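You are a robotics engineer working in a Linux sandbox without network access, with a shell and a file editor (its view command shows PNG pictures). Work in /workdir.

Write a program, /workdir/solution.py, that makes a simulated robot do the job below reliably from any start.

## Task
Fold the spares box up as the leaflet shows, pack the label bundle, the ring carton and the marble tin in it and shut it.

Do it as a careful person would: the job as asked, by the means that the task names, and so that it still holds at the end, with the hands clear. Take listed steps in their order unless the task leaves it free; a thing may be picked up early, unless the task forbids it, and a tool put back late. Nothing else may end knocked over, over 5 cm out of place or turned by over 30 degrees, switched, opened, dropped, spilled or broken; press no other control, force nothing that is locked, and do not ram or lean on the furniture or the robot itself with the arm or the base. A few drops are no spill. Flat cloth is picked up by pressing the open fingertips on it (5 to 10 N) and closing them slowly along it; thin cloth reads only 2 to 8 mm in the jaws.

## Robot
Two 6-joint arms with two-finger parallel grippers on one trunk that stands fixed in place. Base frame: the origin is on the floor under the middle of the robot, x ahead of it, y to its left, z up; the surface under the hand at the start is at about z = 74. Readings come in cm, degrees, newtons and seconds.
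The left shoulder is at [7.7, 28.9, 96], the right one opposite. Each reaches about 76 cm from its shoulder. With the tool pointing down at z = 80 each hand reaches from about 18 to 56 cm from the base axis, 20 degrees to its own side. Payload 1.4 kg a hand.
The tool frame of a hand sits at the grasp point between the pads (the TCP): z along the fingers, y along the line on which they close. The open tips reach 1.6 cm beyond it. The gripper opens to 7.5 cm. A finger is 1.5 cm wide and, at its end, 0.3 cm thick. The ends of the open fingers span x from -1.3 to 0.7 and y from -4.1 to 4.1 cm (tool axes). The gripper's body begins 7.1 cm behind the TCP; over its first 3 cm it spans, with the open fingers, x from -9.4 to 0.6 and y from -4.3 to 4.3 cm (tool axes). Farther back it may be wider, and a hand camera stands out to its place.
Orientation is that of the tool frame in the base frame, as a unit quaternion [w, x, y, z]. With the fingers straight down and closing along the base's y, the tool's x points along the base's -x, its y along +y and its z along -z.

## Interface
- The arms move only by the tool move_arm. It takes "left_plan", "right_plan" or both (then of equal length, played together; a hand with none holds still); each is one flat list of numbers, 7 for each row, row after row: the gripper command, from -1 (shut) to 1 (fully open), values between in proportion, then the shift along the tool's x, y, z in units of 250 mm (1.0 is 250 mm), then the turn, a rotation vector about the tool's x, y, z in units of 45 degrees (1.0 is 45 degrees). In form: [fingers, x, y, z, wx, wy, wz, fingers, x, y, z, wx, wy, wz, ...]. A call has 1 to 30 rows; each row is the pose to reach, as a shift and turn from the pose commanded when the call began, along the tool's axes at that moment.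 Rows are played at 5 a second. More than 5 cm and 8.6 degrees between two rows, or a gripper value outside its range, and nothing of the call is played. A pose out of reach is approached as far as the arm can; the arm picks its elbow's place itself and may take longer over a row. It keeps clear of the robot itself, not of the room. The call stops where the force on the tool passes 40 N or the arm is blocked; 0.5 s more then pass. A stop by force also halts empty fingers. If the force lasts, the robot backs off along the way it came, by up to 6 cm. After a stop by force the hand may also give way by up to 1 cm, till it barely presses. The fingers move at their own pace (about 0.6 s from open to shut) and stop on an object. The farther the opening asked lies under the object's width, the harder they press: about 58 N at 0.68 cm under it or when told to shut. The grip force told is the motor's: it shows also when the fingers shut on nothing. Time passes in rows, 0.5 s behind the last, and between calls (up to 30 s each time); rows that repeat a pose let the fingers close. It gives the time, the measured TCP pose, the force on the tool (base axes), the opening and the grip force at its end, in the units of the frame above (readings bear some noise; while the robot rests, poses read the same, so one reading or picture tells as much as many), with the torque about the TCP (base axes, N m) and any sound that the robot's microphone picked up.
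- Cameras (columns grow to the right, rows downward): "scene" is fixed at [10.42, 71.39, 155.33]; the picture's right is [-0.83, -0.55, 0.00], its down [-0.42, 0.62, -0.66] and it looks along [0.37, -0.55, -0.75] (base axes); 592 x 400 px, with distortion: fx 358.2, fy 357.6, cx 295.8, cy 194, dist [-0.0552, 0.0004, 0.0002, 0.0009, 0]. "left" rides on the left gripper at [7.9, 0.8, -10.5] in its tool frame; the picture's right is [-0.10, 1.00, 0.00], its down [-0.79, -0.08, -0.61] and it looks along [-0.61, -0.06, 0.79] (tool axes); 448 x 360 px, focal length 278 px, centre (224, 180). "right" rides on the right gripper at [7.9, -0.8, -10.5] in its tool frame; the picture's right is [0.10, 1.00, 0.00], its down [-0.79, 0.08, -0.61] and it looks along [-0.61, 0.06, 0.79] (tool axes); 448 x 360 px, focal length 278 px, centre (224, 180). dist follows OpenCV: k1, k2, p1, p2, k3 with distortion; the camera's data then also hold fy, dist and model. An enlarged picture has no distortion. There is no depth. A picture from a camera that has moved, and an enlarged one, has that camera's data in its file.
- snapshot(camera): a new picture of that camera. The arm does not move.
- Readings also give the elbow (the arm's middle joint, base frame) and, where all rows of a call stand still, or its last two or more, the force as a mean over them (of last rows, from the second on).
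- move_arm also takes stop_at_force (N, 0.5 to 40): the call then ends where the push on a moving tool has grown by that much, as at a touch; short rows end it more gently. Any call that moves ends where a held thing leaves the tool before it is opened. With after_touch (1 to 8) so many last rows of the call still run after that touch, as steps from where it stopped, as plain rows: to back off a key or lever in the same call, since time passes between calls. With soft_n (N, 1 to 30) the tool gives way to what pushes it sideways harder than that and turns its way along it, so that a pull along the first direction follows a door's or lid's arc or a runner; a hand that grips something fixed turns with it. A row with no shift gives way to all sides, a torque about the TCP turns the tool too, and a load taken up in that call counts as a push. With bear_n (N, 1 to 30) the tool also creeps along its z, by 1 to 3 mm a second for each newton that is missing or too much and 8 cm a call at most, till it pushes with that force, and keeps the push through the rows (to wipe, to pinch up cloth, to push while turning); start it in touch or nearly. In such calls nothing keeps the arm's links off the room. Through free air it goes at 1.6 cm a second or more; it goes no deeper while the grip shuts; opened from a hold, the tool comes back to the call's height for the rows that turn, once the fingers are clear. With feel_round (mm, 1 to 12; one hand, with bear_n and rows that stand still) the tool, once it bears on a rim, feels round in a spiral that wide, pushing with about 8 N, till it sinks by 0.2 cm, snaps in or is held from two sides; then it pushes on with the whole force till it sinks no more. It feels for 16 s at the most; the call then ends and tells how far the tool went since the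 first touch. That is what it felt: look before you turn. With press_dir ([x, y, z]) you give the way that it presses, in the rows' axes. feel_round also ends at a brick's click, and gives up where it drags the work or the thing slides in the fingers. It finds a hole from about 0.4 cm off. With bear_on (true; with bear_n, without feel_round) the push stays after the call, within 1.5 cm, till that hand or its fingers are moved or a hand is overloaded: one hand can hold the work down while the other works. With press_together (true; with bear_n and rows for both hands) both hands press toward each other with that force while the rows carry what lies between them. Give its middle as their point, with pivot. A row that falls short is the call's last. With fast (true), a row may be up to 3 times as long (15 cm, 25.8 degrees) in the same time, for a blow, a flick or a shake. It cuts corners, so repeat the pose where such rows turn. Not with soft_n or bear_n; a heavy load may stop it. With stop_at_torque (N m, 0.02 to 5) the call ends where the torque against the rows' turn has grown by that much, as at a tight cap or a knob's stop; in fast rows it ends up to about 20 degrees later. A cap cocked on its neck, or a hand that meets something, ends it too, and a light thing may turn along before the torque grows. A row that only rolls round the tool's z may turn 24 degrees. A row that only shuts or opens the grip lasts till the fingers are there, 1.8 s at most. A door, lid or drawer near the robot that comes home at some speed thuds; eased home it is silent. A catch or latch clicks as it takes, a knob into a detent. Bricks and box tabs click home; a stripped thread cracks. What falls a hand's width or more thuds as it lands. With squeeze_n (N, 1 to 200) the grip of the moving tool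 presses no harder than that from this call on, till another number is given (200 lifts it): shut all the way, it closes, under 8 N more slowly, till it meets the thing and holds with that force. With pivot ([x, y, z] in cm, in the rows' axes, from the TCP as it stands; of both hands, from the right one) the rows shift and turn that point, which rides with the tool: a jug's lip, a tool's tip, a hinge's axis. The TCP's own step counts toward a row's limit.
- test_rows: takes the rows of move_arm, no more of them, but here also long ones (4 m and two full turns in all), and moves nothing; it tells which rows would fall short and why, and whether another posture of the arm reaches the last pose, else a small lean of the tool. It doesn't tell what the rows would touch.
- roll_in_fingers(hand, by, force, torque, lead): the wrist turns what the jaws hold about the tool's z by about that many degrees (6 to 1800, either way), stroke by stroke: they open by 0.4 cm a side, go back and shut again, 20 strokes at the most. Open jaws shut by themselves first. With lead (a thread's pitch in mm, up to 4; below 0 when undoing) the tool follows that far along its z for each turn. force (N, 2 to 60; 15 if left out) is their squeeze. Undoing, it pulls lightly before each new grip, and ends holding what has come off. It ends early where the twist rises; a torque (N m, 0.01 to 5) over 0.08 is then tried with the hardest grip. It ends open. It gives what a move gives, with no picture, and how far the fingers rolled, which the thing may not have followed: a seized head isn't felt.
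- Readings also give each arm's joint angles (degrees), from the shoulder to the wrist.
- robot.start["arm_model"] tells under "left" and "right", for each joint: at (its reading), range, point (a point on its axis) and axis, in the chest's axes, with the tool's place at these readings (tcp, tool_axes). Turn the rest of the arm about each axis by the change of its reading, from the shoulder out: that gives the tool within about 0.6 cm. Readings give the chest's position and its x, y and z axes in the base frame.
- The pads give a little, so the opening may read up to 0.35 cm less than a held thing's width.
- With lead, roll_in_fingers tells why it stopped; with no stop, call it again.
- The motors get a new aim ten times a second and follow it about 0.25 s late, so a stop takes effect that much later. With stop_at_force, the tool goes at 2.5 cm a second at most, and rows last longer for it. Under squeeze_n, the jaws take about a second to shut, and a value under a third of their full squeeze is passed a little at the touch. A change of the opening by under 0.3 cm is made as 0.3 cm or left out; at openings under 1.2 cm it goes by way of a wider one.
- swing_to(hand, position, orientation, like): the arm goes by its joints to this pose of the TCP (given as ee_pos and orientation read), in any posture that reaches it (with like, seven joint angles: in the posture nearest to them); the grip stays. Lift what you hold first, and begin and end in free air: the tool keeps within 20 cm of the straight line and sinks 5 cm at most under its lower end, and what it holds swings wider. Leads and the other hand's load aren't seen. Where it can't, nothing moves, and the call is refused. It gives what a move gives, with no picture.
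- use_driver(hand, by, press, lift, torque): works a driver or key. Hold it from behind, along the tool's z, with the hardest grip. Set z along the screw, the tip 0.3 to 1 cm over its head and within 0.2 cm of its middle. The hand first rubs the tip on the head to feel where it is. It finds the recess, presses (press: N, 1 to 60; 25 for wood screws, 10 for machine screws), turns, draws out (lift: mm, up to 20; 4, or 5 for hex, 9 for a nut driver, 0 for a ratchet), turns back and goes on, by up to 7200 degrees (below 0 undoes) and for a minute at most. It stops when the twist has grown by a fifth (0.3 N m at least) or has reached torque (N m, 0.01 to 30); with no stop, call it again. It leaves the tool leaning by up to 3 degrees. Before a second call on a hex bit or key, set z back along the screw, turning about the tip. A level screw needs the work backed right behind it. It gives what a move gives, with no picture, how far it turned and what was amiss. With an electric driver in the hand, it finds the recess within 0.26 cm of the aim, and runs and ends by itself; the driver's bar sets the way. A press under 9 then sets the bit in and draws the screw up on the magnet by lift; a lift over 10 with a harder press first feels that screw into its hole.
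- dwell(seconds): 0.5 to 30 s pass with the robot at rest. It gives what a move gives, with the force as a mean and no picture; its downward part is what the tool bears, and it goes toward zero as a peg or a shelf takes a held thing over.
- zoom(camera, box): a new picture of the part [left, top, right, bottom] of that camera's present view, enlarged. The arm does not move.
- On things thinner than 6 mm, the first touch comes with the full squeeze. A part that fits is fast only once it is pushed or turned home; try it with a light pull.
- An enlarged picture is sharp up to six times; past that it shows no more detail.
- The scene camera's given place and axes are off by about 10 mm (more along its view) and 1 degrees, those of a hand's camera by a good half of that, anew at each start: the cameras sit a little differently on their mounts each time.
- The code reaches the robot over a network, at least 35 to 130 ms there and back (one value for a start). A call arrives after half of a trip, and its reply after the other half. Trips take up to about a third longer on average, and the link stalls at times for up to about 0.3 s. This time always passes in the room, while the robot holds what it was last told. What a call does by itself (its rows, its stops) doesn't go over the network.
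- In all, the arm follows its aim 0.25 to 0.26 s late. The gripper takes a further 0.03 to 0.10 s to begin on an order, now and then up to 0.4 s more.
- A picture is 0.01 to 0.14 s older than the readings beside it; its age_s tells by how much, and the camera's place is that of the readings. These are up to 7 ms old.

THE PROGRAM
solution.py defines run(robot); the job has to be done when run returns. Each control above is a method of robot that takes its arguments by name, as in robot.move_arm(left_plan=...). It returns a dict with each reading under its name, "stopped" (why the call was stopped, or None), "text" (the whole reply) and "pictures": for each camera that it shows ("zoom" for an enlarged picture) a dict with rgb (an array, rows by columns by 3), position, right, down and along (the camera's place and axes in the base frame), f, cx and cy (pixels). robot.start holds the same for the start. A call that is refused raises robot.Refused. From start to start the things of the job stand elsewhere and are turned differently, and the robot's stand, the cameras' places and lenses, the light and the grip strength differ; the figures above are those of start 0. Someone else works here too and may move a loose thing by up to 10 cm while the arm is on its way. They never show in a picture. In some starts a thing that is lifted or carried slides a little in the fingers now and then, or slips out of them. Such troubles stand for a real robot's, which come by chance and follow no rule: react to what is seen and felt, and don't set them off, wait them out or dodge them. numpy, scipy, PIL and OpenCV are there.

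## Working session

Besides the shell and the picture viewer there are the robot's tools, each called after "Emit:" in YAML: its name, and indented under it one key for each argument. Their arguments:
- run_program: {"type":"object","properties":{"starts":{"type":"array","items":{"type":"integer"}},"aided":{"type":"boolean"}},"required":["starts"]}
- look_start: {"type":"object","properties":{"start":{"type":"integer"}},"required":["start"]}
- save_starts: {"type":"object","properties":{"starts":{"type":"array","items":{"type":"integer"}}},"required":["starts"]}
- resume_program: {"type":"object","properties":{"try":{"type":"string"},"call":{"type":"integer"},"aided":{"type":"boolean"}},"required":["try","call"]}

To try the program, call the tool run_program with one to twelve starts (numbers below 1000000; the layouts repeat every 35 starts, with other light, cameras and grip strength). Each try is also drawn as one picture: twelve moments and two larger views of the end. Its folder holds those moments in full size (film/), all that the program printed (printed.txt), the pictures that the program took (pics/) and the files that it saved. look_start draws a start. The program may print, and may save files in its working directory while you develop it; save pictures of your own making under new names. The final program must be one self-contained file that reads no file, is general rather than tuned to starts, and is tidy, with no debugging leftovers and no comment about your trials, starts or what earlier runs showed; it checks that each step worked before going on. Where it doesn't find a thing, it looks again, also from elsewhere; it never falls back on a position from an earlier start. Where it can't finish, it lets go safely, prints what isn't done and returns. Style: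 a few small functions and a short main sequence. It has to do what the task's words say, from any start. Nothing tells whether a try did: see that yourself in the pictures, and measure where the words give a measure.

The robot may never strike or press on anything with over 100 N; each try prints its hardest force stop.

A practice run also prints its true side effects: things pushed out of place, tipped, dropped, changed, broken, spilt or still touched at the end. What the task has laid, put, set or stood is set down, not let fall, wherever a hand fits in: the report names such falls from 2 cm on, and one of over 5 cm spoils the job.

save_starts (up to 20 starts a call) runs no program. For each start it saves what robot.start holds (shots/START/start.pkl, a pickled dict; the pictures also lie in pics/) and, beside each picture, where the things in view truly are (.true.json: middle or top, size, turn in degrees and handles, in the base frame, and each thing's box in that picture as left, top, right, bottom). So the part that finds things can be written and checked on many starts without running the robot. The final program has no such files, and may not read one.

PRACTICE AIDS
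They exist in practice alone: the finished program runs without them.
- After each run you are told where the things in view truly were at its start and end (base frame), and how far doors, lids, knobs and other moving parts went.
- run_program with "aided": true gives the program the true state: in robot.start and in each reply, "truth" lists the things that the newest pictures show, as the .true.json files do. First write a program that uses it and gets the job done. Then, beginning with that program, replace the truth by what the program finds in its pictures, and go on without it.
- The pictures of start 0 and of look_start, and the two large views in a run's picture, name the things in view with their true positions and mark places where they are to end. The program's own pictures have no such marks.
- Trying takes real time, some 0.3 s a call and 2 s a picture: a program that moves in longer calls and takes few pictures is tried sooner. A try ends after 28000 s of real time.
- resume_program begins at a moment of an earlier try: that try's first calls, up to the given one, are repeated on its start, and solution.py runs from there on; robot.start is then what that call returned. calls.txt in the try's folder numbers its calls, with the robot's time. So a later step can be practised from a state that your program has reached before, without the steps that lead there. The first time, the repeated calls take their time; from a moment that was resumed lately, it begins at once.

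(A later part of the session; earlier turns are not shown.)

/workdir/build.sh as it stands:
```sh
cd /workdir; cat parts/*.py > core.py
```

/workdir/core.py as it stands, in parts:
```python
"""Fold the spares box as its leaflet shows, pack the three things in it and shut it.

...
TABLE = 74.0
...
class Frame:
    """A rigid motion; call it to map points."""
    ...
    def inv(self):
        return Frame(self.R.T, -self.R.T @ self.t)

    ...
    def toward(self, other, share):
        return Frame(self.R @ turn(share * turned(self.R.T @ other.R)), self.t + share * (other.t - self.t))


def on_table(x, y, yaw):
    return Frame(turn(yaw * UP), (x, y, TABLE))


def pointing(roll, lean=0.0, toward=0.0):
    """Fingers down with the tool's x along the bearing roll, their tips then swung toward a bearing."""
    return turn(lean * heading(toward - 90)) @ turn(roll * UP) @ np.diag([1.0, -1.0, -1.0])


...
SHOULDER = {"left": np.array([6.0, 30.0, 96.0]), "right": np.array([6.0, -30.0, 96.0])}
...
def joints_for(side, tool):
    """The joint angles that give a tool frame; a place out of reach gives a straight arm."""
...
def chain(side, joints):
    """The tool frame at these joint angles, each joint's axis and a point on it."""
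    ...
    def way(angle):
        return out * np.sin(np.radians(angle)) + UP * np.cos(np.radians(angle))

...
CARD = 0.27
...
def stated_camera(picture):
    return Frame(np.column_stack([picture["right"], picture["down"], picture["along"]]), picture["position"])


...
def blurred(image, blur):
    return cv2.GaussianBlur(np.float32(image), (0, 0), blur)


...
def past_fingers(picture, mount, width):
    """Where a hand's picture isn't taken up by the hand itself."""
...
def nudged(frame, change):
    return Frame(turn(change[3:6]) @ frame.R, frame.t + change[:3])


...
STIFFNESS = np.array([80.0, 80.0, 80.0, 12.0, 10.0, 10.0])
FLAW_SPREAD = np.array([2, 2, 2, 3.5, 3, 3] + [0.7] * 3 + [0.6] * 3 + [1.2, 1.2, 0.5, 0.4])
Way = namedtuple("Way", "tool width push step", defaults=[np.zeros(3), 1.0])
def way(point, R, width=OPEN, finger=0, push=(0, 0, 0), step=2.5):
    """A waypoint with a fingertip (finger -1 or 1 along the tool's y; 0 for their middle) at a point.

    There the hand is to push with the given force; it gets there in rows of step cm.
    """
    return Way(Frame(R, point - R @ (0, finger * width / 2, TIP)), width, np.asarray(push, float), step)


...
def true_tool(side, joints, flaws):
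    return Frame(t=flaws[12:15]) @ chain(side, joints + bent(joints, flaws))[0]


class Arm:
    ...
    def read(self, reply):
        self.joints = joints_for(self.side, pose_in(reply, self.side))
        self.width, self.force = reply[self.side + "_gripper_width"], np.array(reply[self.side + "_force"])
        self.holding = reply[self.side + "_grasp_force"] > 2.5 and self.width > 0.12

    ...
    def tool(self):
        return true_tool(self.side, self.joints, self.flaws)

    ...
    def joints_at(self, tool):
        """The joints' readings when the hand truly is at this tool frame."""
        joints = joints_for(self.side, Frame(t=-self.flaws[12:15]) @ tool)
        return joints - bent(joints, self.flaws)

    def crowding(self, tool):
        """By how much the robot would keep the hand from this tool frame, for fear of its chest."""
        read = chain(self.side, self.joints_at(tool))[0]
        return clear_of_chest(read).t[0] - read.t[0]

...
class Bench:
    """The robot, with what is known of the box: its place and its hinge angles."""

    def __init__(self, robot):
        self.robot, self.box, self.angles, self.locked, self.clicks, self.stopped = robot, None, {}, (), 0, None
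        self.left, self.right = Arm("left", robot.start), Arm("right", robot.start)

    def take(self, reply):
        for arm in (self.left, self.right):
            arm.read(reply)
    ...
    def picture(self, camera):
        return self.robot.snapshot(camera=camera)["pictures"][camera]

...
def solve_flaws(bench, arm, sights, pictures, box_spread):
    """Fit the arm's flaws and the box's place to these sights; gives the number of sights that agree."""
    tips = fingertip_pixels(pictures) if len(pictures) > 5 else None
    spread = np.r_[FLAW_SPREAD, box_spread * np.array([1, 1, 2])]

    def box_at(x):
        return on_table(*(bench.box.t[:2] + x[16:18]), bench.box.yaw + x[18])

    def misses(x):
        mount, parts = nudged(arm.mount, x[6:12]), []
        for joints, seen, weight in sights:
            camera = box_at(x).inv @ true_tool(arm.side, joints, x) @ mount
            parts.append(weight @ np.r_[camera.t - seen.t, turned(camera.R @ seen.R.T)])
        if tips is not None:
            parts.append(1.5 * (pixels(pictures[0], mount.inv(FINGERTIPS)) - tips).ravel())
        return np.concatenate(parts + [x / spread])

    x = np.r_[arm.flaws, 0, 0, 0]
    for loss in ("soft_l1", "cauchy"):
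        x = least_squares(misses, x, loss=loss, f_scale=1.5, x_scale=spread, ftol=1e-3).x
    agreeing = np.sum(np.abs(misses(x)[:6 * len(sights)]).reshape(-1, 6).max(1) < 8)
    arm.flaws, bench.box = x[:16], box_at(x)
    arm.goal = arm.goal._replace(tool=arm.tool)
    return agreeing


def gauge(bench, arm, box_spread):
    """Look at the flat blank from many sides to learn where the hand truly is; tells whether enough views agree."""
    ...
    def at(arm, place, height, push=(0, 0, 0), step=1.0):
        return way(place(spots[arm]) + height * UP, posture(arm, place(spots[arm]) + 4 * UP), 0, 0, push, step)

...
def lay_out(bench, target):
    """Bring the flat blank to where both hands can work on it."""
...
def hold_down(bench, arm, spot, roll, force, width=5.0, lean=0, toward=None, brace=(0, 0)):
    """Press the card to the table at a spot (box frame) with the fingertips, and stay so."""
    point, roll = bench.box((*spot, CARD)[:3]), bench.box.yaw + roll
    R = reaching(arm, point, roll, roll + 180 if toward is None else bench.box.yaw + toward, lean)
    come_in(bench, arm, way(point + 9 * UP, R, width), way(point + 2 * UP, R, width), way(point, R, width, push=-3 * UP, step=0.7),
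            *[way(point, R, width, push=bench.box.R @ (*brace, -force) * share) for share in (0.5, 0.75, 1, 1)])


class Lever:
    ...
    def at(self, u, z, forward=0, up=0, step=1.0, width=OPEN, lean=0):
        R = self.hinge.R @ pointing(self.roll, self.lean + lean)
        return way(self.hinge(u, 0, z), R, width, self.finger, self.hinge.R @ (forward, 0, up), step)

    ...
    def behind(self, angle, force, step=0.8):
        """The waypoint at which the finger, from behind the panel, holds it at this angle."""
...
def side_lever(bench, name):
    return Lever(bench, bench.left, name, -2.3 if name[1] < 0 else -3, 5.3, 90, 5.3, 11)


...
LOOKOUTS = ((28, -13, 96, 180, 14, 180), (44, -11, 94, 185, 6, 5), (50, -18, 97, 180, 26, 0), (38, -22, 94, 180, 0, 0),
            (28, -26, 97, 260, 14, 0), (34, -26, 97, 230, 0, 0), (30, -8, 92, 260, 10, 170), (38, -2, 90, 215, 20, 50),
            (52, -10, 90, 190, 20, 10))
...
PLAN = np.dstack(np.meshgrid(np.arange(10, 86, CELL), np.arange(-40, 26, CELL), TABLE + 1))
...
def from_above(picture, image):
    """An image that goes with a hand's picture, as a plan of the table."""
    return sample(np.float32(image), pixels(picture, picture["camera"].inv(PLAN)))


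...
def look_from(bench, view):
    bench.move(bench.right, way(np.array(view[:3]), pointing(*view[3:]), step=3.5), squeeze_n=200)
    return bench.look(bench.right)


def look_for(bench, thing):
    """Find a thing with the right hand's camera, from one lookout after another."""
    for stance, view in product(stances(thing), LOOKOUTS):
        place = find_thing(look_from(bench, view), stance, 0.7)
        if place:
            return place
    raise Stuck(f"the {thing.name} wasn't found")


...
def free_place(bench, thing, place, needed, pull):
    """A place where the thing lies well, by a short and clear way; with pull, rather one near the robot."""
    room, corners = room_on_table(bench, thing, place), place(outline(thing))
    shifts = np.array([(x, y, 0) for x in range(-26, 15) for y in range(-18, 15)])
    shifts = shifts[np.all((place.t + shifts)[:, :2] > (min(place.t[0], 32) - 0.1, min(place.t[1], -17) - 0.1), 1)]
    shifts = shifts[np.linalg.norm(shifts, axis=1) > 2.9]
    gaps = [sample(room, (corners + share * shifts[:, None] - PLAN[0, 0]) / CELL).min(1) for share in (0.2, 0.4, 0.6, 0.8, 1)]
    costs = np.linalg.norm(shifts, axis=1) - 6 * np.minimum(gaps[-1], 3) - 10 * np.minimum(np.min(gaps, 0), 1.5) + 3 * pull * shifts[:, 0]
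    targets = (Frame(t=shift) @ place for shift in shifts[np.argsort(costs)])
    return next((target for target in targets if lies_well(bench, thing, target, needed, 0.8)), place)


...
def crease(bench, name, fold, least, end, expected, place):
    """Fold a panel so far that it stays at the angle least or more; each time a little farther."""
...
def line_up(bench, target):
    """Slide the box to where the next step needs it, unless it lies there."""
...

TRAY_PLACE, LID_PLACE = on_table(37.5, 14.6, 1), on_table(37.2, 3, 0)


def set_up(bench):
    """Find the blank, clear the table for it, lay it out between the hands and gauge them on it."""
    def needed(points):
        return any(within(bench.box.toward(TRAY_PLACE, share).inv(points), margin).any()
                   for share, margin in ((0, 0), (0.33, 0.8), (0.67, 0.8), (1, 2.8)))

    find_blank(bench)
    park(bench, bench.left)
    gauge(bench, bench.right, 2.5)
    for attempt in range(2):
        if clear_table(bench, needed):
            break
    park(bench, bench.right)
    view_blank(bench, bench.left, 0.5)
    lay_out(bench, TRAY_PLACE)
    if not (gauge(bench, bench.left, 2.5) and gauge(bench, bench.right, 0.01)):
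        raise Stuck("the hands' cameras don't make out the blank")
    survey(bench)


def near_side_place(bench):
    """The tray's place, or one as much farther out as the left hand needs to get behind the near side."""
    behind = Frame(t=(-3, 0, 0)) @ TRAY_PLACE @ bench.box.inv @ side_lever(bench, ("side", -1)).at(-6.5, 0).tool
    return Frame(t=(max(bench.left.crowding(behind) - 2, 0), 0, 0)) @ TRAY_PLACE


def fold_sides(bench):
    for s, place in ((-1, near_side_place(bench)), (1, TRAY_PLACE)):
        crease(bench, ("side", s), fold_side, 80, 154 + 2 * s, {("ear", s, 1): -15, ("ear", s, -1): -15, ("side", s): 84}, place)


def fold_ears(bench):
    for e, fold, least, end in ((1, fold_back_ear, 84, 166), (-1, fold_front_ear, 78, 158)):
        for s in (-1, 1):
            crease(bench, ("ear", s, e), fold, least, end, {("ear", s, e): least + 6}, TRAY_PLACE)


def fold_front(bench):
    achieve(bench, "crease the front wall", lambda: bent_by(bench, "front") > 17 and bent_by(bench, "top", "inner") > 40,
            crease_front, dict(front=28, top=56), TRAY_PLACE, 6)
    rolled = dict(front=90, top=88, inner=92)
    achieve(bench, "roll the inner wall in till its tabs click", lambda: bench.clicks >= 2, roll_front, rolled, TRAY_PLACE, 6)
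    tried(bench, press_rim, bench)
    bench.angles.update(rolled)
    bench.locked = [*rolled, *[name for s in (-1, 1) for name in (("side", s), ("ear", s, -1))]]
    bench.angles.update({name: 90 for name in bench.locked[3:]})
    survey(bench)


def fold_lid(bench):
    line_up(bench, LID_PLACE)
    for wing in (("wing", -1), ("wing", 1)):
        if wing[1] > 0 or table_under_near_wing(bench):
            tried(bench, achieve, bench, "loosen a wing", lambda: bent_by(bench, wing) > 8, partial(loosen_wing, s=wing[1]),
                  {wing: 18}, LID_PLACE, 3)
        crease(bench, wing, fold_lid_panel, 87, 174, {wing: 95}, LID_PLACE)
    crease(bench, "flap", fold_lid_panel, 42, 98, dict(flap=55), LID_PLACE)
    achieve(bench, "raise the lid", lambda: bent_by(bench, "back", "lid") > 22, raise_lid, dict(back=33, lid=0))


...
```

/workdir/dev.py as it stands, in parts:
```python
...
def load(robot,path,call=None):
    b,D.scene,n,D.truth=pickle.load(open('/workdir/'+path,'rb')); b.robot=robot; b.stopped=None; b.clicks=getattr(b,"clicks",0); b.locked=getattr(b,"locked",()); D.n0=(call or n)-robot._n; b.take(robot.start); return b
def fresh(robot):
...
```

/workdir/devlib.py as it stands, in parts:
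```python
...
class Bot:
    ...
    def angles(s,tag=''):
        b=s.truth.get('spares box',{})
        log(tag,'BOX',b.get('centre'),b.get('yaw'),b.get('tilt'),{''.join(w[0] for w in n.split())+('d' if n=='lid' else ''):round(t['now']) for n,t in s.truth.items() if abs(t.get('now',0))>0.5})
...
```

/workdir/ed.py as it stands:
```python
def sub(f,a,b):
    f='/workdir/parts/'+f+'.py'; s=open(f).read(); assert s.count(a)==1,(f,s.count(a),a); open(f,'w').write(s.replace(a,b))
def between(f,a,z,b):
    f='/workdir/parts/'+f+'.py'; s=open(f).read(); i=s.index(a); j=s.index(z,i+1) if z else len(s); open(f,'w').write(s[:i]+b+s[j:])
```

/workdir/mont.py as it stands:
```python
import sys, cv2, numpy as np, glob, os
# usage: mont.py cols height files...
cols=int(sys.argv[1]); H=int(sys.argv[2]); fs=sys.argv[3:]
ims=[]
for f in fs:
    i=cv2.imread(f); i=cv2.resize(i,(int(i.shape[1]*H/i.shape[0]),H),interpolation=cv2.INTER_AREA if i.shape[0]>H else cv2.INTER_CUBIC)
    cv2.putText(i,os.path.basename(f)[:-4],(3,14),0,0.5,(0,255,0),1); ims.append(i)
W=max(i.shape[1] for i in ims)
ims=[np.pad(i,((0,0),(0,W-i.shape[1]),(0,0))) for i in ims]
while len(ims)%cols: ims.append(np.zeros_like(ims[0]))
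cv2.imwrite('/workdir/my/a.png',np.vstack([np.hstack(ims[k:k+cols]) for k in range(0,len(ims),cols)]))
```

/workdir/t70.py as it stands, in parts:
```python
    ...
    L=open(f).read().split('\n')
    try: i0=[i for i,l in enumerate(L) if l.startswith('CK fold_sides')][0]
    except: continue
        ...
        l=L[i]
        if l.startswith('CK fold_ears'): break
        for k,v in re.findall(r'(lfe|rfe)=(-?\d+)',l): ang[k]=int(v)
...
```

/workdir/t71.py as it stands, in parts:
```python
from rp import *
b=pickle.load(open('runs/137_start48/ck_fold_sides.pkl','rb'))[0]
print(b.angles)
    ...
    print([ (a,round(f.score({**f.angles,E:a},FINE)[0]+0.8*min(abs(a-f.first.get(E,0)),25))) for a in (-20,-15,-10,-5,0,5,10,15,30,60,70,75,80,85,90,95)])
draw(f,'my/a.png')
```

```bash
cd /workdir; cat > t76.py <<'X'
import pickle,glob,re,numpy as np
from core import *
import core
np.set_printoptions(precision=1,suppress=True,linewidth=200)
for f in sorted(glob.glob('runs/12[1-9]_start*/ck_fold_sides.pkl')+glob.glob('runs/13[0-9]_start*/ck_fold_sides.pkl'),key=lambda f:int(re.search(r'start(\d+)',f).group(1))%35):
    b,_,n,T=pickle.load(open(f,'rb'))
    R=b.box.R@pointing(270,10,90); w=way(b.box(-13.3,-12.5,3.5),R,2.0,-1)
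    c=b.right.crowding(Frame(t=(-5,0,0))@w.tool)-5
    rd=lambda a,p:(chain(a.side,a.joints_at(way(b.box(*p),pointing(180)).tool))[0].t-way(b.box(*p),pointing(180)).tool.t)[0]
    log=open(f.replace('ck_fold_sides.pkl','log.txt')).read()
    seg=log[log.find('CK fold_sides'):log.find('CK fold_ears')]
    print(f[5:-18].ljust(12),'box %.1f'%b.box.t[0],'true %.1f'%T['spares box']['centre'][0],'read-model L %.1f R %.1f'%(rd(b.left,(-10,0,2)),rd(b.right,(-10,-10,2))),'crowd %.1f'%c,'tries',len(re.findall(r'come_in r -(?:8|9|1\d)\.',seg)))
X
python3 t76.py; python3 - <<'X'
import pickle
L=pickle.load(open('/workdir/tmp/layouts.pkl','rb'))
print(type(L)); k=list(L)[0] if isinstance(L,dict) else 0; print(k,str(L[k])[:600])
X
```

```text
128_start0   box 38.0 true 38.0 read-model L 0.4 R 0.3 crowd -1.2 tries 5
121_start0   box 37.8 true 37.9 read-model L 0.3 R 0.3 crowd -1.1 tries 1
126_start1   box 37.8 true 38.9 read-model L 0.9 R 1.0 crowd -2.6 tries 1
128_start2   box 37.9 true 37.9 read-model L 0.1 R -0.5 crowd 0.4 tries 2
121_start2   box 38.0 true 37.7 read-model L 0.1 R -0.6 crowd -0.1 tries 3
126_start3   box 37.1 true 37.2 read-model L -0.0 R -0.2 crowd 0.7 tries 2
128_start4   box 38.1 true 38.1 read-model L -0.1 R -0.0 crowd -0.6 tries 1
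121_start4   box 38.0 true 38.0 read-model L -0.0 R 0.0 crowd -0.7 tries 1
121_start5   box 37.2 true 37.8 read-model L 0.7 R 0.5 crowd -0.3 tries 0
126_start5   box 38.1 true 38.7 read-model L 0.7 R 0.5 crowd -1.7 tries 1
121_start6   box 37.6 true 37.3 read-model L -0.4 R -0.8 crowd 0.7 tries 2
128_start6   box 38.0 true 37.7 read-model L -0.4 R -0.8 crowd 0.7 tries 3
128_start7   box 38.2 true 38.0 read-model L -0.2 R -0.7 crowd 0.5 tries 2
126_start7   box 37.7 true 38.0 read-model L -0.0 R -0.5 crowd 0.5 tries 1
126_start8   box 38.3 true 38.3 read-model L -0.0 R 0.3 crowd -1.2 tries 1
128_start8   box 38.2 true 38.1 read-model L -0.0 R 0.3 crowd -1.1 tries 1
128_start9   box 38.0 true 39.1 read-model L 1.3 R 1.1 crowd -1.7 tries 1
121_start9   box 36.6 true 37.6 read-model L 1.2 R 1.0 crowd -0.2 tries 2
127_start10  box 37.9 true 36.9 read-model L -0.6 R -0.8 crowd 0.4 tries 0
126_start11  box 38.0 true 38.7 read-model L 0.9 R 0.7 crowd -1.2 tries 1
126_start12  box 37.8 true 38.3 read-model L 0.4 R 0.4 crowd -0.8 tries 1
128_start13  box 38.0 true 36.4 read-model L -1.6 R -2.6 crowd 2.4 tries 4
137_start48  box 38.0 true 36.3 read-model L -1.5 R -2.5 crowd 2.6 tries 4
126_start14  box 38.2 true 38.6 read-model L 0.4 R 0.3 crowd -1.4 tries 2
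128_start14  box 38.2 true 38.7 read-model L 0.2 R 0.2 crowd -0.6 tries 1
126_start15  box 37.5 true 38.1 read-model L 0.6 R 0.8 crowd -2.0 tries 1
128_start16  box 38.2 true 39.0 read-model L 1.2 R 0.9 crowd -1.7 tries 1
128_start17  box 38.2 true 38.1 read-model L 0.6 R 0.5 crowd -0.7 tries 1
128_start18  box 37.8 true 37.3 read-model L -0.3 R -0.5 crowd 0.5 tries 2
135_start23  box 37.9 true 38.6 read-model L 0.8 R 0.6 crowd -1.1 tries 1
135_start24  box 37.8 true 38.5 read-model L 0.7 R 0.6 crowd -1.0 tries 1
135_start27  box 38.0 true 37.2 read-model L -1.1 R -1.6 crowd 1.4 tries 2
135_start28  box 37.8 true 38.1 read-model L 0.0 R 0.3 crowd -0.9 tries 1
<class 'dict'>
0 [{'name': 'spares box', 'centre': [41.7, 13.0, 74.1], 'size': [20.3, 15.8, 0.3], 'yaw': 29.0, 'tilt': 0, 'foot_top_z': [74.0, 74.3], 'box': [154, 20, 340, 205]}, {'name': 'label bundle', 'centre': [62.3, -26.2, 74.9], 'size': [9.2, 3.7, 1.8], 'yaw': 152.0, 'tilt': 0, 'foot_top_z': [74.0, 75.8], 'box': [33, 239, 60, 280]}, {'name': 'ring carton', 'centre': [43.5, -22.5, 75.0], 'size': [7.0, 4.6, 2.1], 'yaw': 95.0, 'tilt': 0, 'foot_top_z': [74.0, 76.1], 'box': [0, 156, 38, 196]}, {'name': 'marble tin', 'centre': [30.0, -28.0, 75.0], 'size': [5.5, 5.5, 2.1], 'yaw': -134.0, 'tilt': 0, 'foot_top_z'
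```

```bash
cd /workdir; cat > t77.py <<'X'
import pickle,glob,re,numpy as np
from core import *
np.set_printoptions(precision=2,suppress=True,linewidth=200)
B={}
for f in sorted(glob.glob('runs/12[1-9]_start*/ck_set_up.pkl')+glob.glob('runs/13[0-9]_start*/ck_set_up.pkl')):
    b,_,n,T=pickle.load(open(f,'rb'))
    if hasattr(b,'off'): B[int(re.search(r'start(\d+)',f).group(1))%35]=b
print(sorted(B))
offs=np.array([b.off(38,14,74)-(38,14,74) for b in B.values()]); print('off',offs.mean(0),offs.std(0),'yaw',np.std([b.off.yaw for b in B.values()]))
for side in ('left','right'):
  s=1 if side=='left' else -1
  for p in ((30,10,75),(38,10,75),(46,10,75),(38,25,75),(38,-5,75),(38,15,85),(32,20,96)):
    p=np.array(p)*(1,s,1); J=joints_for(side,way(p,pointing(180)).tool)
    d=np.array([b.off.inv(true_tool(side,J,getattr(b,side).flaws).t)-chain(side,J)[0].t for b in B.values()])
    print(side,p,d.mean(0),d.std(0),abs(d-d.mean(0)).max(0))
for side in ('left','right'):
    F=np.array([getattr(b,side).flaws for b in B.values()]); print(side,F.mean(0),'\n',F.std(0))
X
python3 t77.py
```

```text
[0, 1, 2, 3, 4, 5, 6, 7, 8, 9, 10, 11, 12, 13, 14, 15, 16, 17, 18, 21, 23, 24, 27, 28]
off [-0.22 -0.24  0.  ] [0.62 0.54 0.  ] yaw 0.632526826229693
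left [30 10 75] [ 0.01  0.28 -0.17] [0.22 0.43 0.07] [0.51 0.82 0.16]
left [38 10 75] [-0.01  0.21 -0.15] [0.18 0.37 0.08] [0.5  0.81 0.2 ]
left [46 10 75] [ 0.    0.14 -0.16] [0.16 0.33 0.1 ] [0.5  0.88 0.23]
left [38 25 75] [ 0.06  0.13 -0.16] [0.26 0.17 0.06] [0.59 0.33 0.12]
left [38 -5 75] [-0.03  0.24 -0.18] [0.23 0.53 0.11] [0.56 1.4  0.27]
left [38 15 85] [-0.09  0.23 -0.21] [0.16 0.3  0.09] [0.54 0.6  0.19]
left [32 20 96] [-0.19  0.28 -0.3 ] [0.22 0.29 0.09] [0.6  0.58 0.21]
right [ 30 -10  75] [-0.17 -0.33 -0.24] [0.32 0.58 0.11] [0.61 1.63 0.34]
right [ 38 -10  75] [-0.21 -0.31 -0.31] [0.28 0.45 0.13] [0.59 1.31 0.43]
right [ 46 -10  75] [-0.21 -0.29 -0.4 ] [0.26 0.34 0.15] [0.53 1.03 0.53]
right [ 38 -25  75] [-0.4  -0.12 -0.23] [0.39 0.22 0.1 ] [0.87 0.44 0.27]
right [38  5 75] [ 0.01 -0.38 -0.45] [0.3  0.59 0.18] [0.94 1.69 0.64]
right [ 38 -15  85] [-0.19 -0.22 -0.31] [0.31 0.36 0.12] [0.62 1.02 0.38]
right [ 32 -20  96] [-0.13 -0.13 -0.27] [0.37 0.35 0.11] [0.84 0.85 0.26]
left [-0.   -2.02  0.75  0.29 -0.06 -1.64  0.2   0.01 -0.12 -0.21 -0.45 -0.12  0.01 -0.01 -0.67  0.  ] 
 [0.01 1.07 0.63 1.81 1.56 2.37 0.56 0.41 0.55 0.32 0.34 0.32 0.01 0.   0.45 0.62]
right [ 0.09 -0.05  0.51  0.44 -0.47 -1.18 -0.08 -0.01 -0.22 -0.03  0.06  0.06  0.2  -0.1  -0.06 -0.61] 
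 [0.68 0.6  0.47 2.02 1.32 2.16 0.48 0.33 0.5  0.33 0.28 0.29 1.46 0.33 0.25 0.28]
```

```bash
cd /workdir; cat > /tmp/e.py <<'X'
from ed import *
sub('3_ctl','[1.2, 1.2, 0.5, 0.4]','[3, 3, 0.5, 0.4]')
sub('4_cal','''    """Fit the arm's flaws and the box's place to these sights; gives the number of sights that agree."""
''','''    """Fit the arm's flaws and the box's place to these sights; gives the number of sights that agree.

    The flaws mainly turn the hand: in front of the shoulder its place is read about right.
    """
    ahead = joints_for(arm.side, way(SHOULDER[arm.side] * (0, 0.8, 0) + (38, 0, TABLE), pointing(180)).tool)
''')
sub('4_cal','''        mount, parts = nudged(arm.mount, x[6:12]), []
''','''        mount, parts = nudged(arm.mount, x[6:12]), []
        drift = true_tool(arm.side, ahead, x).t - chain(arm.side, ahead)[0].t
''')
sub('4_cal','np.concatenate(parts + [x / spread])','np.concatenate(parts + [x / spread, drift[:2] / 0.4])')
X
PYTHONPATH=. python3 /tmp/e.py; sh build.sh
cat > t78.py <<'X'
import glob,json,re,pickle,cv2,numpy as np
from core import *
# first lookout picture of every run
out={}
for d in sorted(glob.glob('runs/1[2-9]?_start*')):
    for f in sorted(glob.glob(d+'/pics/0[0-3]?_right.json')):
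        j=json.load(open(f))
        if np.linalg.norm(np.array(j['position'])-(23.5,-12.2,109))<4 and j['along'][0]>0.25 and abs(j['along'][1])<0.2:
            p={k:np.array(v) for k,v in j.items()}; p['rgb']=cv2.imread(f[:-5]+'.png')[...,::-1].copy()
            out[int(re.search(r'start(\d+)',d).group(1))]=(d,p); break
print(sorted(out)); pickle.dump(out,open('tmp/look1.pkl','wb'))
ims=[]
for s,(d,p) in sorted(out.items()):
    im=cv2.resize(p['rgb'][:270,:,::-1],None,fx=.5,fy=.5); cv2.putText(im,str(s),(2,14),0,.5,(0,255,0)); ims.append(im)
ims+=[ims[0]*0]*(-len(ims)%7)
cv2.imwrite('my/a.png',np.vstack([np.hstack(ims[i:i+7]) for i in range(0,len(ims),7)]))
X
python3 t78.py
```

```text
[0, 1, 2, 3, 4, 5, 6, 7, 8, 9, 10, 11, 12, 13, 14, 15, 16, 17, 18, 20, 21, 22, 23, 24, 25, 26, 27, 28, 29, 30, 31, 32, 33, 34, 45, 47, 48, 52, 53]
```

View /workdir/my/a.png

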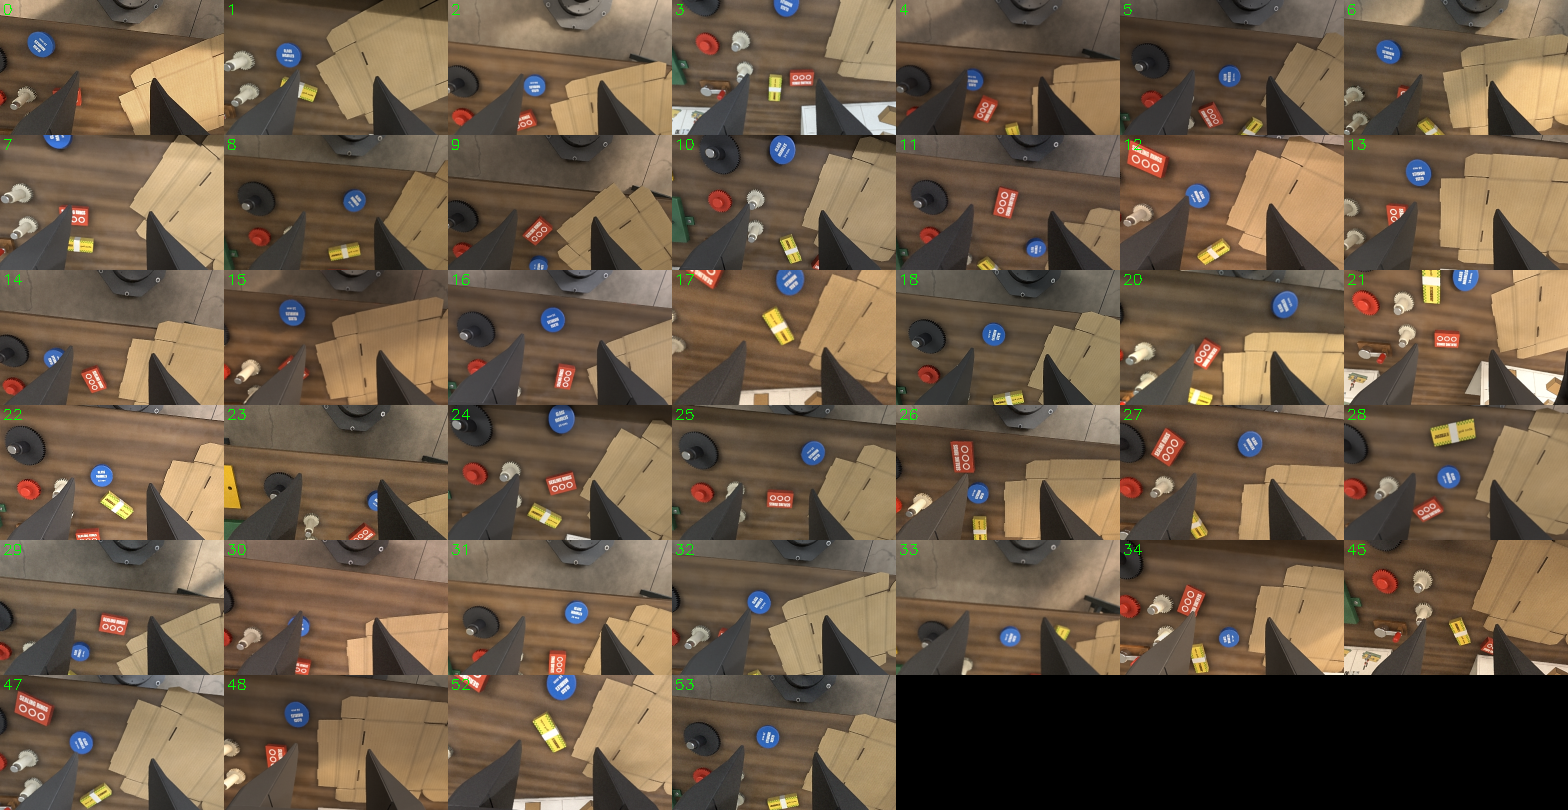

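```bash
cd /workdir; cat > t79.py <<'X'
import pickle,cv2,numpy as np,glob
from core import *
np.set_printoptions(precision=2,suppress=True,linewidth=220)
D=pickle.load(open('tmp/look1.pkl','rb')); L=pickle.load(open('tmp/layouts.pkl','rb'))
FL={}
import re
for f in sorted(glob.glob('runs/1[2-9]?_start*/ck_set_up.pkl')):
    b=pickle.load(open(f,'rb'))[0]
    if hasattr(b,'off'): FL[int(re.search(r'start(\d+)',f).group(1))%35]=b
ims=[]; P={}
for s,(d,p) in sorted(D.items()):
    b=FL.get(s%35); cam=stated_camera(p); arm=FL[0].right
    if b: arm=b.right; arm.joints=joints_for('right',cam@arm.mount.inv); cam=b.off.inv@arm.camera
    p=dict(p,camera=cam,clear=past_fingers(p,arm.mount,7.5)); P[s]=p
    light=from_above(p,np.log(blurred(p['rgb'],1)+8)); seen=from_above(p,p['clear'])>0.9
    rows=slice(60,200); cols=slice(10,160)
    c=light@np.array([(1,-1,0),(0,1,-1),(1/3,1/3,1/3)]).T
    c[~seen]=np.nan
    st=(c[rows,16:166]-c[rows,4:154]); m=np.nanmedian(st,0); xs=PLAN[0,10:160,0]
    ok=np.isfinite(st[...,0]).mean(0)>0.4
    sc=np.where(ok,m[:,0]+0.5*m[:,1],0); k=np.argmax(sc); far=np.where(abs(xs-xs[k])>2,sc,0)
    g=[t['centre'][0] for t in L.get(s%35,[]) if t['name']=='big gear']
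    print(s,'cal' if b else '   ','edge %.1f'%xs[k],'%.3f'%sc[k],m[k],'next %.1f %.3f'%(xs[np.argmax(far)],far.max()),'first seen %.1f'%xs[ok][0],'gear-9',np.array(g)-9)
pickle.dump(P,open('tmp/look1c.pkl','wb'))
X
python3 -W ignore t79.py
```

```text
0 cal edge 22.6 0.151 [ 0.1   0.1  -0.32] next 24.8 0.060 first seen 19.4 gear-9 [25.4]
1 cal edge 22.4 0.015 [0.01 0.02 0.17] next 33.0 0.009 first seen 19.6 gear-9 []
2 cal edge 29.4 0.183 [ 0.12  0.13 -0.14] next 22.0 0.023 first seen 19.2 gear-9 [30.4]
3 cal edge 27.0 0.045 [0.02 0.05 0.06] next 37.0 0.028 first seen 25.4 gear-9 []
4 cal edge 27.8 0.159 [ 0.1   0.11 -0.37] next 37.2 0.043 first seen 19.4 gear-9 [30.4]
5 cal edge 24.0 0.174 [ 0.11  0.12 -0.09] next 37.8 0.055 first seen 20.0 gear-9 [25.4]
6 cal edge 22.6 0.131 [ 0.09  0.09 -0.21] next 24.8 0.042 first seen 18.6 gear-9 []
7 cal edge 23.4 0.036 [0.01 0.04 0.17] next 28.0 0.031 first seen 21.0 gear-9 [15.4]
8 cal edge 24.6 0.203 [ 0.13  0.14 -0.23] next 37.2 0.034 first seen 19.8 gear-9 [25.4]
9 cal edge 27.4 0.179 [ 0.11  0.14 -0.19] next 21.0 0.020 first seen 19.0 gear-9 [30.4]
10 cal edge 26.6 0.045 [0.02 0.05 0.14] next 23.4 0.031 first seen 19.6 gear-9 []
11 cal edge 23.2 0.189 [0.12 0.13 0.14] next 31.8 0.034 first seen 19.4 gear-9 [25.4]
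12 cal edge 22.8 0.028 [0.01 0.04 0.29] next 40.0 0.015 first seen 20.6 gear-9 [20.4]
13 cal edge 28.2 0.020 [0.   0.03 0.01] next 21.8 0.011 first seen 20.4 gear-9 [20.4]
14 cal edge 28.0 0.195 [ 0.13  0.13 -0.15] next 37.0 0.021 first seen 19.4 gear-9 [30.4]
15 cal edge 23.6 0.137 [0.09 0.09 0.  ] next 32.8 0.024 first seen 20.0 gear-9 []
16 cal edge 23.0 0.166 [ 0.11  0.12 -0.19] next 41.6 0.042 first seen 20.2 gear-9 [25.4]
17 cal edge 30.0 0.035 [0.01 0.05 0.1 ] next 34.2 0.023 first seen 27.6 gear-9 []
18 cal edge 24.0 0.165 [0.11 0.12 0.09] next 33.4 0.036 first seen 18.6 gear-9 []
20     edge 20.2 0.181 [0.11 0.14 0.02] next 29.2 0.053 first seen 19.8 gear-9 [20.4]
21 cal edge 28.4 0.047 [ 0.01  0.07 -0.06] next 36.4 0.019 first seen 26.6 gear-9 [15.4]
22     edge 19.6 0.281 [0.18 0.2  0.1 ] next 37.4 0.051 first seen 19.6 gear-9 [20.4]
23 cal edge 28.0 0.171 [ 0.11  0.12 -0.03] next 41.2 0.034 first seen 20.0 gear-9 [30.4]
24 cal edge 22.6 0.042 [0.02 0.04 0.16] next 27.2 0.033 first seen 19.4 gear-9 [15.4]
25     edge 20.6 0.263 [ 0.16  0.2  -0.02] next 39.0 0.066 first seen 20.2 gear-9 [20.4]
26     edge 23.6 0.182 [ 0.12  0.12 -0.31] next 25.8 0.052 first seen 20.2 gear-9 [25.4]
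27 cal edge 20.2 0.212 [ 0.14  0.15 -0.01] next 28.2 0.043 first seen 20.2 gear-9 [20.4]
28 cal edge 37.0 0.052 [0.02 0.06 0.09] next 41.4 0.039 first seen 20.6 gear-9 []
29     edge 28.6 0.161 [ 0.11  0.11 -0.16] next 38.0 0.033 first seen 21.2 gear-9 [30.4]
30     edge 23.8 0.166 [0.1  0.13 0.24] next 32.4 0.028 first seen 20.0 gear-9 []
31     edge 29.4 0.217 [ 0.14  0.16 -0.09] next 37.6 0.048 first seen 21.0 gear-9 []
32     edge 23.8 0.173 [0.11 0.13 0.11] next 27.8 0.022 first seen 20.8 gear-9 []
33     edge 35.2 0.183 [ 0.12  0.13 -0.1 ] next 23.6 0.025 first seen 21.8 gear-9 []
34     edge 27.8 0.029 [0.01 0.04 0.11] next 33.0 0.023 first seen 19.4 gear-9 []
45 cal edge 29.0 0.041 [0.02 0.05 0.18] next 37.8 0.012 first seen 27.4 gear-9 []
47 cal edge 21.0 0.306 [ 0.19  0.24 -0.2 ] next 24.4 0.021 first seen 21.0 gear-9 [20.4]
48 cal edge 28.8 0.026 [0.01 0.03 0.04] next 22.6 0.022 first seen 20.6 gear-9 [20.4]
52 cal edge 29.8 0.040 [0.02 0.05 0.1 ] next 38.4 0.025 first seen 27.8 gear-9 []
53 cal edge 23.4 0.186 [0.12 0.13 0.2 ] next 32.6 0.040 first seen 18.6 gear-9 []
```

```bash
cd /workdir; P=runs/136_start33/pics; ls $P | grep png | tail -22 | tr '\n' ' '; tail -42 runs/136_start33/calls.txt | awk '{printf "%s:%s:%s ", $1,$2,substr($4,1,4)}'; python3 mont.py 4 270 $(ls $P/*_left.png | tail -7) runs/136_start33/film/10_287s.png; grep -n -A22 "s-=" runs/135_start23/log.txt | sed -n 1,30p | cut -c1-150
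```

```text
206_right.png 209_right.png 211_right.png 213_right.png 215_right.png 217_right.png 220_right.png 222_right.png 224_right.png 226_right.png 228_right.png 230_right.png 232_right.png 235_right.png 237_right.png 239_right.png 241_right.png 243_right.png 246_left.png 253_left.png 260_left.png 267_left.png 200:244.9:snap 201:246.5:move 202:246.6:snap 203:250.8:move 204:250.8:snap 205:252.4:move 206:252.5:snap 207:254.4:move 208:254.5:snap 209:257.3:move 210:257.4:snap 211:259.0:move 212:259.1:snap 213:262.1:move 214:263.8:move 215:263.9:snap 216:269.4:move 217:275.9:move 218:277.6:move 219:280.8:move 220:282.4:move 221:282.5:snap 222:287.0:move 223:290.4:move 224:292.2:move 225:295.6:move 226:297.2:move 227:297.3:snap 228:301.8:move 229:305.2:move 230:307.2:move 231:310.7:move 232:312.3:move 233:312.4:snap 234:316.9:move 235:318.7:move 236:321.5:move 237:324.3:move 238:325.1:swin 239:325.9:swin 240:327.5:move 241:330.6:move 42:200 survey m718 39.3,16.8,-3.2 s-=82(+3)
43-201 slide l -0.5,23.8,-0.0 e-0.5,-0.2,-0.0 F-0,1,8 w0.0 r -0.6,-12.6,-0.1 e-0.6,-0.6,-0.1 F-3,-2,7 w0.0 
44-202 slide l -4.2,21.4,0.0 e-0.7,-0.2,0.1 F5,4,6 w0.0 r -1.2,-14.8,0.0 e-0.4,-0.6,0.1 F3,6,6 w0.0 [38.6,14.8 0] 
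45-203 slide l -4.2,21.4,8.2 e-0.0,-0.0,0.1 F1,1,-2 w0.0 r -1.0,-14.7,8.0 e0.2,0.2,-0.0 F-0,1,-1 w0.0 
46-204 let_go l -0.9,23.8,9.4 e-0.2,-0.1,0.0 F-0,-0,-2 w0.0 r -0.2,-17.4,9.6 e0.1,-0.4,0.2 F5,4,1 w0.0 
47-207 survey m716 37.7,15.1,1.0
48-208 come_in r -5.1,-0.1,0.0 e-0.6,-1.1,-0.3 F-5,-4,25 w0.0 
49-210 come_in l 11.3,2.9,3.1 e-0.7,-0.1,-0.7 F-0,-0,2 w5.0 
50-211 meet_edge l 12.6,3.0,0.1 e-0.2,-0.0,-0.4 F0,-0,6 w7.5 
51-212 meet_edge l 11.6,2.8,0.2 e-0.4,-0.2,0.2 F7,-1,3 w7.5 
52-213 meet_edge l 11.4,2.8,0.0 e-0.2,-0.2,0.3 F10,-1,4 w7.5 
53-214 pry l 11.3,2.8,1.0 e0.1,-0.2,-0.6 F12,-0,-3 w7.5 rs=9
54-215 pry l 10.9,2.8,2.1 e0.2,-0.2,-0.4 F13,-1,-1 w7.5 [38.6,14.9 0] rs=23
55-216 pry l 10.2,2.9,3.4 e0.1,-0.1,-0.2 F12,-0,0 w7.5 rs=39
56-217 withdraw l 12.4,3.1,2.1 e-0.5,0.1,-0.2 F-5,1,2 w7.5 [38.6,14.9 1] rs=16
57-218 fold l 7.9,2.7,4.1 e-1.0,-0.3,-0.5 F6,-0,-2 w3.0 rs=100
58-219 fold l 6.9,2.8,4.1 e0.1,-0.2,-0.2 F-1,1,1 w3.0 rs=112
59-220 fold l 5.6,2.9,3.3 e0.2,-0.1,0.2 F-1,1,6 w2.7 rs=136 rbe=-2 rfe=-2
60-221 fold l 5.5,2.9,3.0 e0.4,-0.1,0.6 F-0,2,8 w2.4 rs=140 rbe=-10 rfe=-10
61-222 fold l 5.3,2.9,2.7 e0.2,-0.1,0.3 F4,-0,12 w2.4 rs=144 rbe=-20 rfe=-20
62-wait rs=145 rbe=-24 rfe=-24
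63-224 fold l 9.0,3.0,4.4 e-0.0,0.0,-0.2 F2,-0,-1 w2.9 rs=87 rbe=-8 rfe=-9
64-225 let_go l 6.3,14.0,9.4 e0.0,0.2,-0.1 F3,1,-0 w2.9 r -5.3,-16.7,9.5 e-0.0,-0.2,-0.1 F1,3,0 w0.0 rs=82
```

View /workdir/my/a.png

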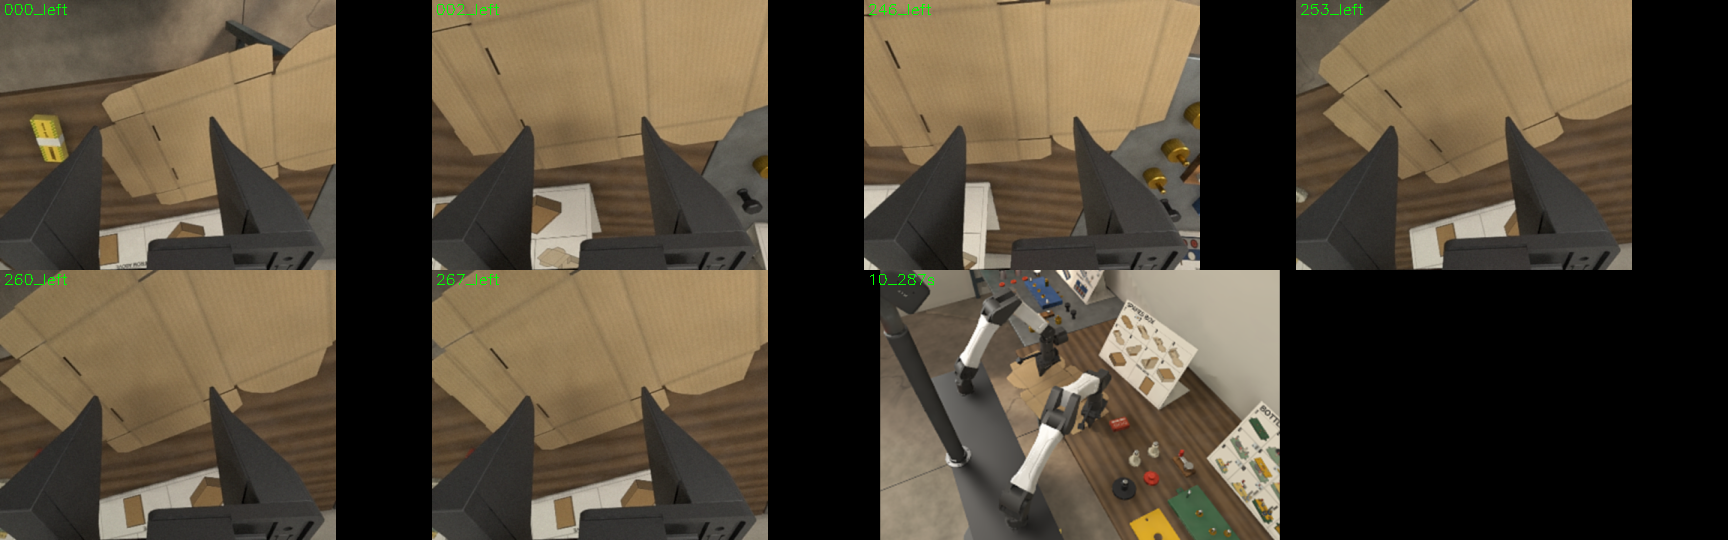

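```bash
cd /workdir; cat > /tmp/e.py <<'X'
from ed import *
sub('7_pack','''def look_for(bench, thing):''','''def table_edge(picture):
    """How far from the robot the table begins, which is redder than the floor; 0 if that is nearer than the picture shows."""
    redness = from_above(picture, np.log(blurred(picture["rgb"], 1) + 8)) @ (1, -0.5, -0.5)
    seen = blurred(from_above(picture, picture["clear"]), 2) > 0.9
    steps = np.percentile((np.gradient(blurred(redness, 3), axis=1) * seen)[abs(PLAN[:, 0, 1] + 14) < 14], 60, axis=0)
    best = np.argmax(steps * (PLAN[0, :, 0] < 41))
    return PLAN[0, best, 0] if steps[best] > 0.01 else 0


def look_for(bench, thing):''')
X
PYTHONPATH=. python3 /tmp/e.py; sh build.sh; cat > t80.py <<'X'
import pickle,numpy as np,inspect,core
from core import *
src=inspect.getsource(table_edge).replace("return PLAN[0, best, 0] if steps[best] > 0.01 else 0","return PLAN[0,best,0],steps[best]"); exec(src,core.__dict__)
P=pickle.load(open('tmp/look1c.pkl','rb'))
for s,(x,v) in sorted(((s,core.table_edge(p)) for s,p in P.items()),key=lambda r:-r[1][1]): print('%d:%.1f/%.4f'%(s,x,v),end='  ')
X
python3 t80.py
```

```text
22:19.0/0.0353  47:21.2/0.0351  25:20.6/0.0316  27:19.6/0.0284  8:24.2/0.0274  31:29.4/0.0245  20:19.8/0.0238  2:29.0/0.0236  11:23.8/0.0235  53:23.8/0.0226  14:28.8/0.0225  33:35.0/0.0221  5:24.2/0.0220  18:24.2/0.0214  26:24.4/0.0214  16:23.8/0.0207  9:28.2/0.0207  23:28.8/0.0205  32:24.2/0.0203  29:29.4/0.0196  30:24.2/0.0192  4:28.6/0.0178  0:23.6/0.0172  21:28.8/0.0162  15:24.4/0.0161  48:19.8/0.0154  6:23.6/0.0138  12:20.0/0.0125  28:19.8/0.0096  3:25.4/0.0088  34:19.0/0.0055  52:29.8/0.0054  45:28.4/0.0053  10:26.2/0.0050  17:29.6/0.0048  24:22.6/0.0047  7:22.4/0.0041  13:19.6/0.0036  1:33.0/0.0029  
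```

```bash
cd /workdir; cat > /tmp/e.py <<'X'
from ed import *
between('7_pack','def table_edge(picture):','def look_for(bench, thing):','''def table_edge(picture):
    """How far from the robot the table begins, which is redder than the floor; 0 if that is nearer than the picture shows."""
    redness = blurred(from_above(picture, np.log(blurred(picture["rgb"], 1) + 8)) @ (1, -0.5, -0.5), 3)
    seen = blurred(from_above(picture, picture["clear"]), 2) > 0.9
    steps = (redness[:, 12:] - redness[:, :-12]) * seen[:, 12:] * seen[:, :-12] * (PLAN[:, 6:-6, 0] < 41)
    steps = np.percentile(steps[abs(PLAN[:, 0, 1] + 14) < 14], 55, axis=0)
    return PLAN[0, 6 + steps.argmax(), 0] if steps.max() > 0.09 else 0


''')
X
PYTHONPATH=. python3 /tmp/e.py; sh build.sh; grep -c "def look_for" core.py; sed -i 's/src=inspect.*/src=inspect.getsource(table_edge).replace(" if steps.max() > 0.09 else 0",",steps.max()"); exec(src,core.__dict__)/' t80.py; python3 t80.py
```

```text
1
47:21.6/0.1985  8:24.2/0.1974  31:29.2/0.1943  11:23.8/0.1858  26:24.4/0.1755  53:23.6/0.1728  2:29.0/0.1711  33:35.0/0.1660  14:28.8/0.1651  5:24.2/0.1646  32:24.4/0.1589  18:24.0/0.1581  30:24.2/0.1555  25:21.4/0.1536  16:23.6/0.1532  9:28.2/0.1512  23:28.8/0.1504  29:29.6/0.1438  0:23.4/0.1353  4:28.8/0.1313  15:24.2/0.1237  6:23.0/0.1139  21:28.8/0.0761  20:20.8/0.0644  3:26.6/0.0617  22:20.4/0.0490  10:26.2/0.0456  52:29.8/0.0428  24:22.6/0.0415  27:28.2/0.0406  17:29.8/0.0406  12:22.0/0.0370  48:28.4/0.0358  13:21.6/0.0321  45:29.0/0.0317  7:33.4/0.0307  34:27.8/0.0300  28:22.6/0.0289  1:22.8/0.0142  
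```

```bash
cd /workdir; cat > /tmp/e.py <<'X'
from ed import *
sub('7_pack','steps.max() > 0.09','steps.max() > 0.1')
sub('7_pack','(min(place.t[0], 32) - 0.1, min(place.t[1], -17) - 0.1), 1)]','np.minimum(place.t[:2], (max(32, bench.edge + 5), -17)) - 0.1, 1)]')
sub('3_ctl','''    """The robot, with what is known of the box: its place and its hinge angles."""''','''    """The robot, with what is known of the table (its near edge) and of the box (its place and its hinge angles)."""''')
sub('3_ctl','''        self.robot, self.box, self.angles, self.locked, self.clicks, self.stopped = robot, None, {}, (), 0, None
''','''        self.robot, self.stopped, self.edge = robot, None, 0
        self.box, self.angles, self.locked, self.clicks = None, {}, (), 0
''')
sub('5_fold','''    point, roll = bench.box((*spot, CARD)[:3]), bench.box.yaw + roll
''','''    point, roll = bench.box((*spot, CARD)[:3]), bench.box.yaw + roll
    point[0] = max(point[0], bench.edge + 3.3)
''')
sub('8_job','''TRAY_PLACE, LID_PLACE = on_table(37.5, 14.6, 1), on_table(37.2, 3, 0)
''','''def tray_place(bench, farther=0):
    """Where the tray is folded: in reach of both hands, and with most of its floor on the table."""
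    return on_table(max(37.6 + farther, bench.edge + 6.2), 14.6, 1)


def lid_place(bench):
    return on_table(max(37.3, bench.edge + 6.2), 3, 0)
''')
sub('8_job','bench.box.toward(TRAY_PLACE, share)','bench.box.toward(tray_place(bench), share)')
sub('8_job','''    gauge(bench, bench.right, 2.5)
''','''    gauge(bench, bench.right, 2.5)
    bench.edge = table_edge(look_from(bench, LOOKOUTS[0]))
''')
sub('8_job','lay_out(bench, TRAY_PLACE)','lay_out(bench, tray_place(bench))')
sub('8_job','''    behind = Frame(t=(-3, 0, 0)) @ TRAY_PLACE @ bench.box.inv @ side_lever(bench, ("side", -1)).at(-6.5, 0).tool
    return Frame(t=(max(bench.left.crowding(behind) - 2, 0), 0, 0)) @ TRAY_PLACE
''','''    behind = tray_place(bench) @ bench.box.inv @ side_lever(bench, ("side", -1)).at(-7.5, 0).tool
    return tray_place(bench, bench.left.crowding(behind))
''')
sub('8_job','(1, TRAY_PLACE)):','(1, tray_place(bench))):')
sub('8_job','''            crease(bench, ("ear", s, e), fold, least, end, {("ear", s, e): least + 6}, TRAY_PLACE)''','''            crease(bench, ("ear", s, e), fold, least, end, {("ear", s, e): least + 6}, tray_place(bench, 0.8 * (s == e == -1)))''')
sub('8_job','top=56), TRAY_PLACE, 6)','top=56), tray_place(bench), 6)')
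sub('8_job','rolled, TRAY_PLACE, 6)','rolled, tray_place(bench), 6)')
sub('8_job','''    line_up(bench, LID_PLACE)
''','''    place = lid_place(bench)
    line_up(bench, place)
''')
import re
s=open('parts/8_job.py').read().replace('LID_PLACE','place'); open('parts/8_job.py','w').write(s)
X
PYTHONPATH=. python3 /tmp/e.py; sh build.sh; grep -n "TRAY_PLACE\|LID_PLACE" core.py *.py | grep -v "^t[0-9]\|^e[0-9]" | head; sed -i 's/b.clicks=getattr(b,"clicks",0);/b.clicks=getattr(b,"clicks",0); b.edge=getattr(b,"edge",0);/' dev.py
cat > t81.py <<'X'
import pickle,numpy as np
from core import *
b=pickle.load(open('runs/135_start23/ck_set_up.pkl','rb'))[0]
for a in (b.left,b.right): a.flaws[:]=0
for x in (37.5,39,40,41,42):
  for y in (14.6,18):
    b.box=on_table(x,y,1); L=side_lever(b,('side',1))
    print(x,y,[round(joints_for('left',w.tool)[2]) for w in (L.at(-7.2,1.3),L.at(-6.4,0),L.at(-5.3,0),L.behind(88,1),L.behind(156,1))], end=' | ')
  b.box=on_table(x,14.6,1);  L=side_lever(b,('side',-1)); print('near crowd',round(b.left.crowding(L.at(-7.5,0).tool),1))
X
python3 t81.py
```

```text
37.5 14.6 [60, 65, 70, 79, 74] | 37.5 18 [62, 67, 72, 81, 76] | near crowd 0.3
39 14.6 [51, 57, 63, 72, 67] | 39 18 [54, 59, 65, 74, 69] | near crowd 0.0
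40 14.6 [43, 50, 57, 68, 62] | 40 18 [47, 53, 60, 70, 64] | near crowd 0.0
41 14.6 [33, 43, 51, 63, 56] | 41 18 [38, 46, 54, 65, 58] | near crowd 0.0
42 14.6 [14, 32, 43, 57, 49] | 42 18 [21, 37, 47, 60, 52] | near crowd 0.0
```

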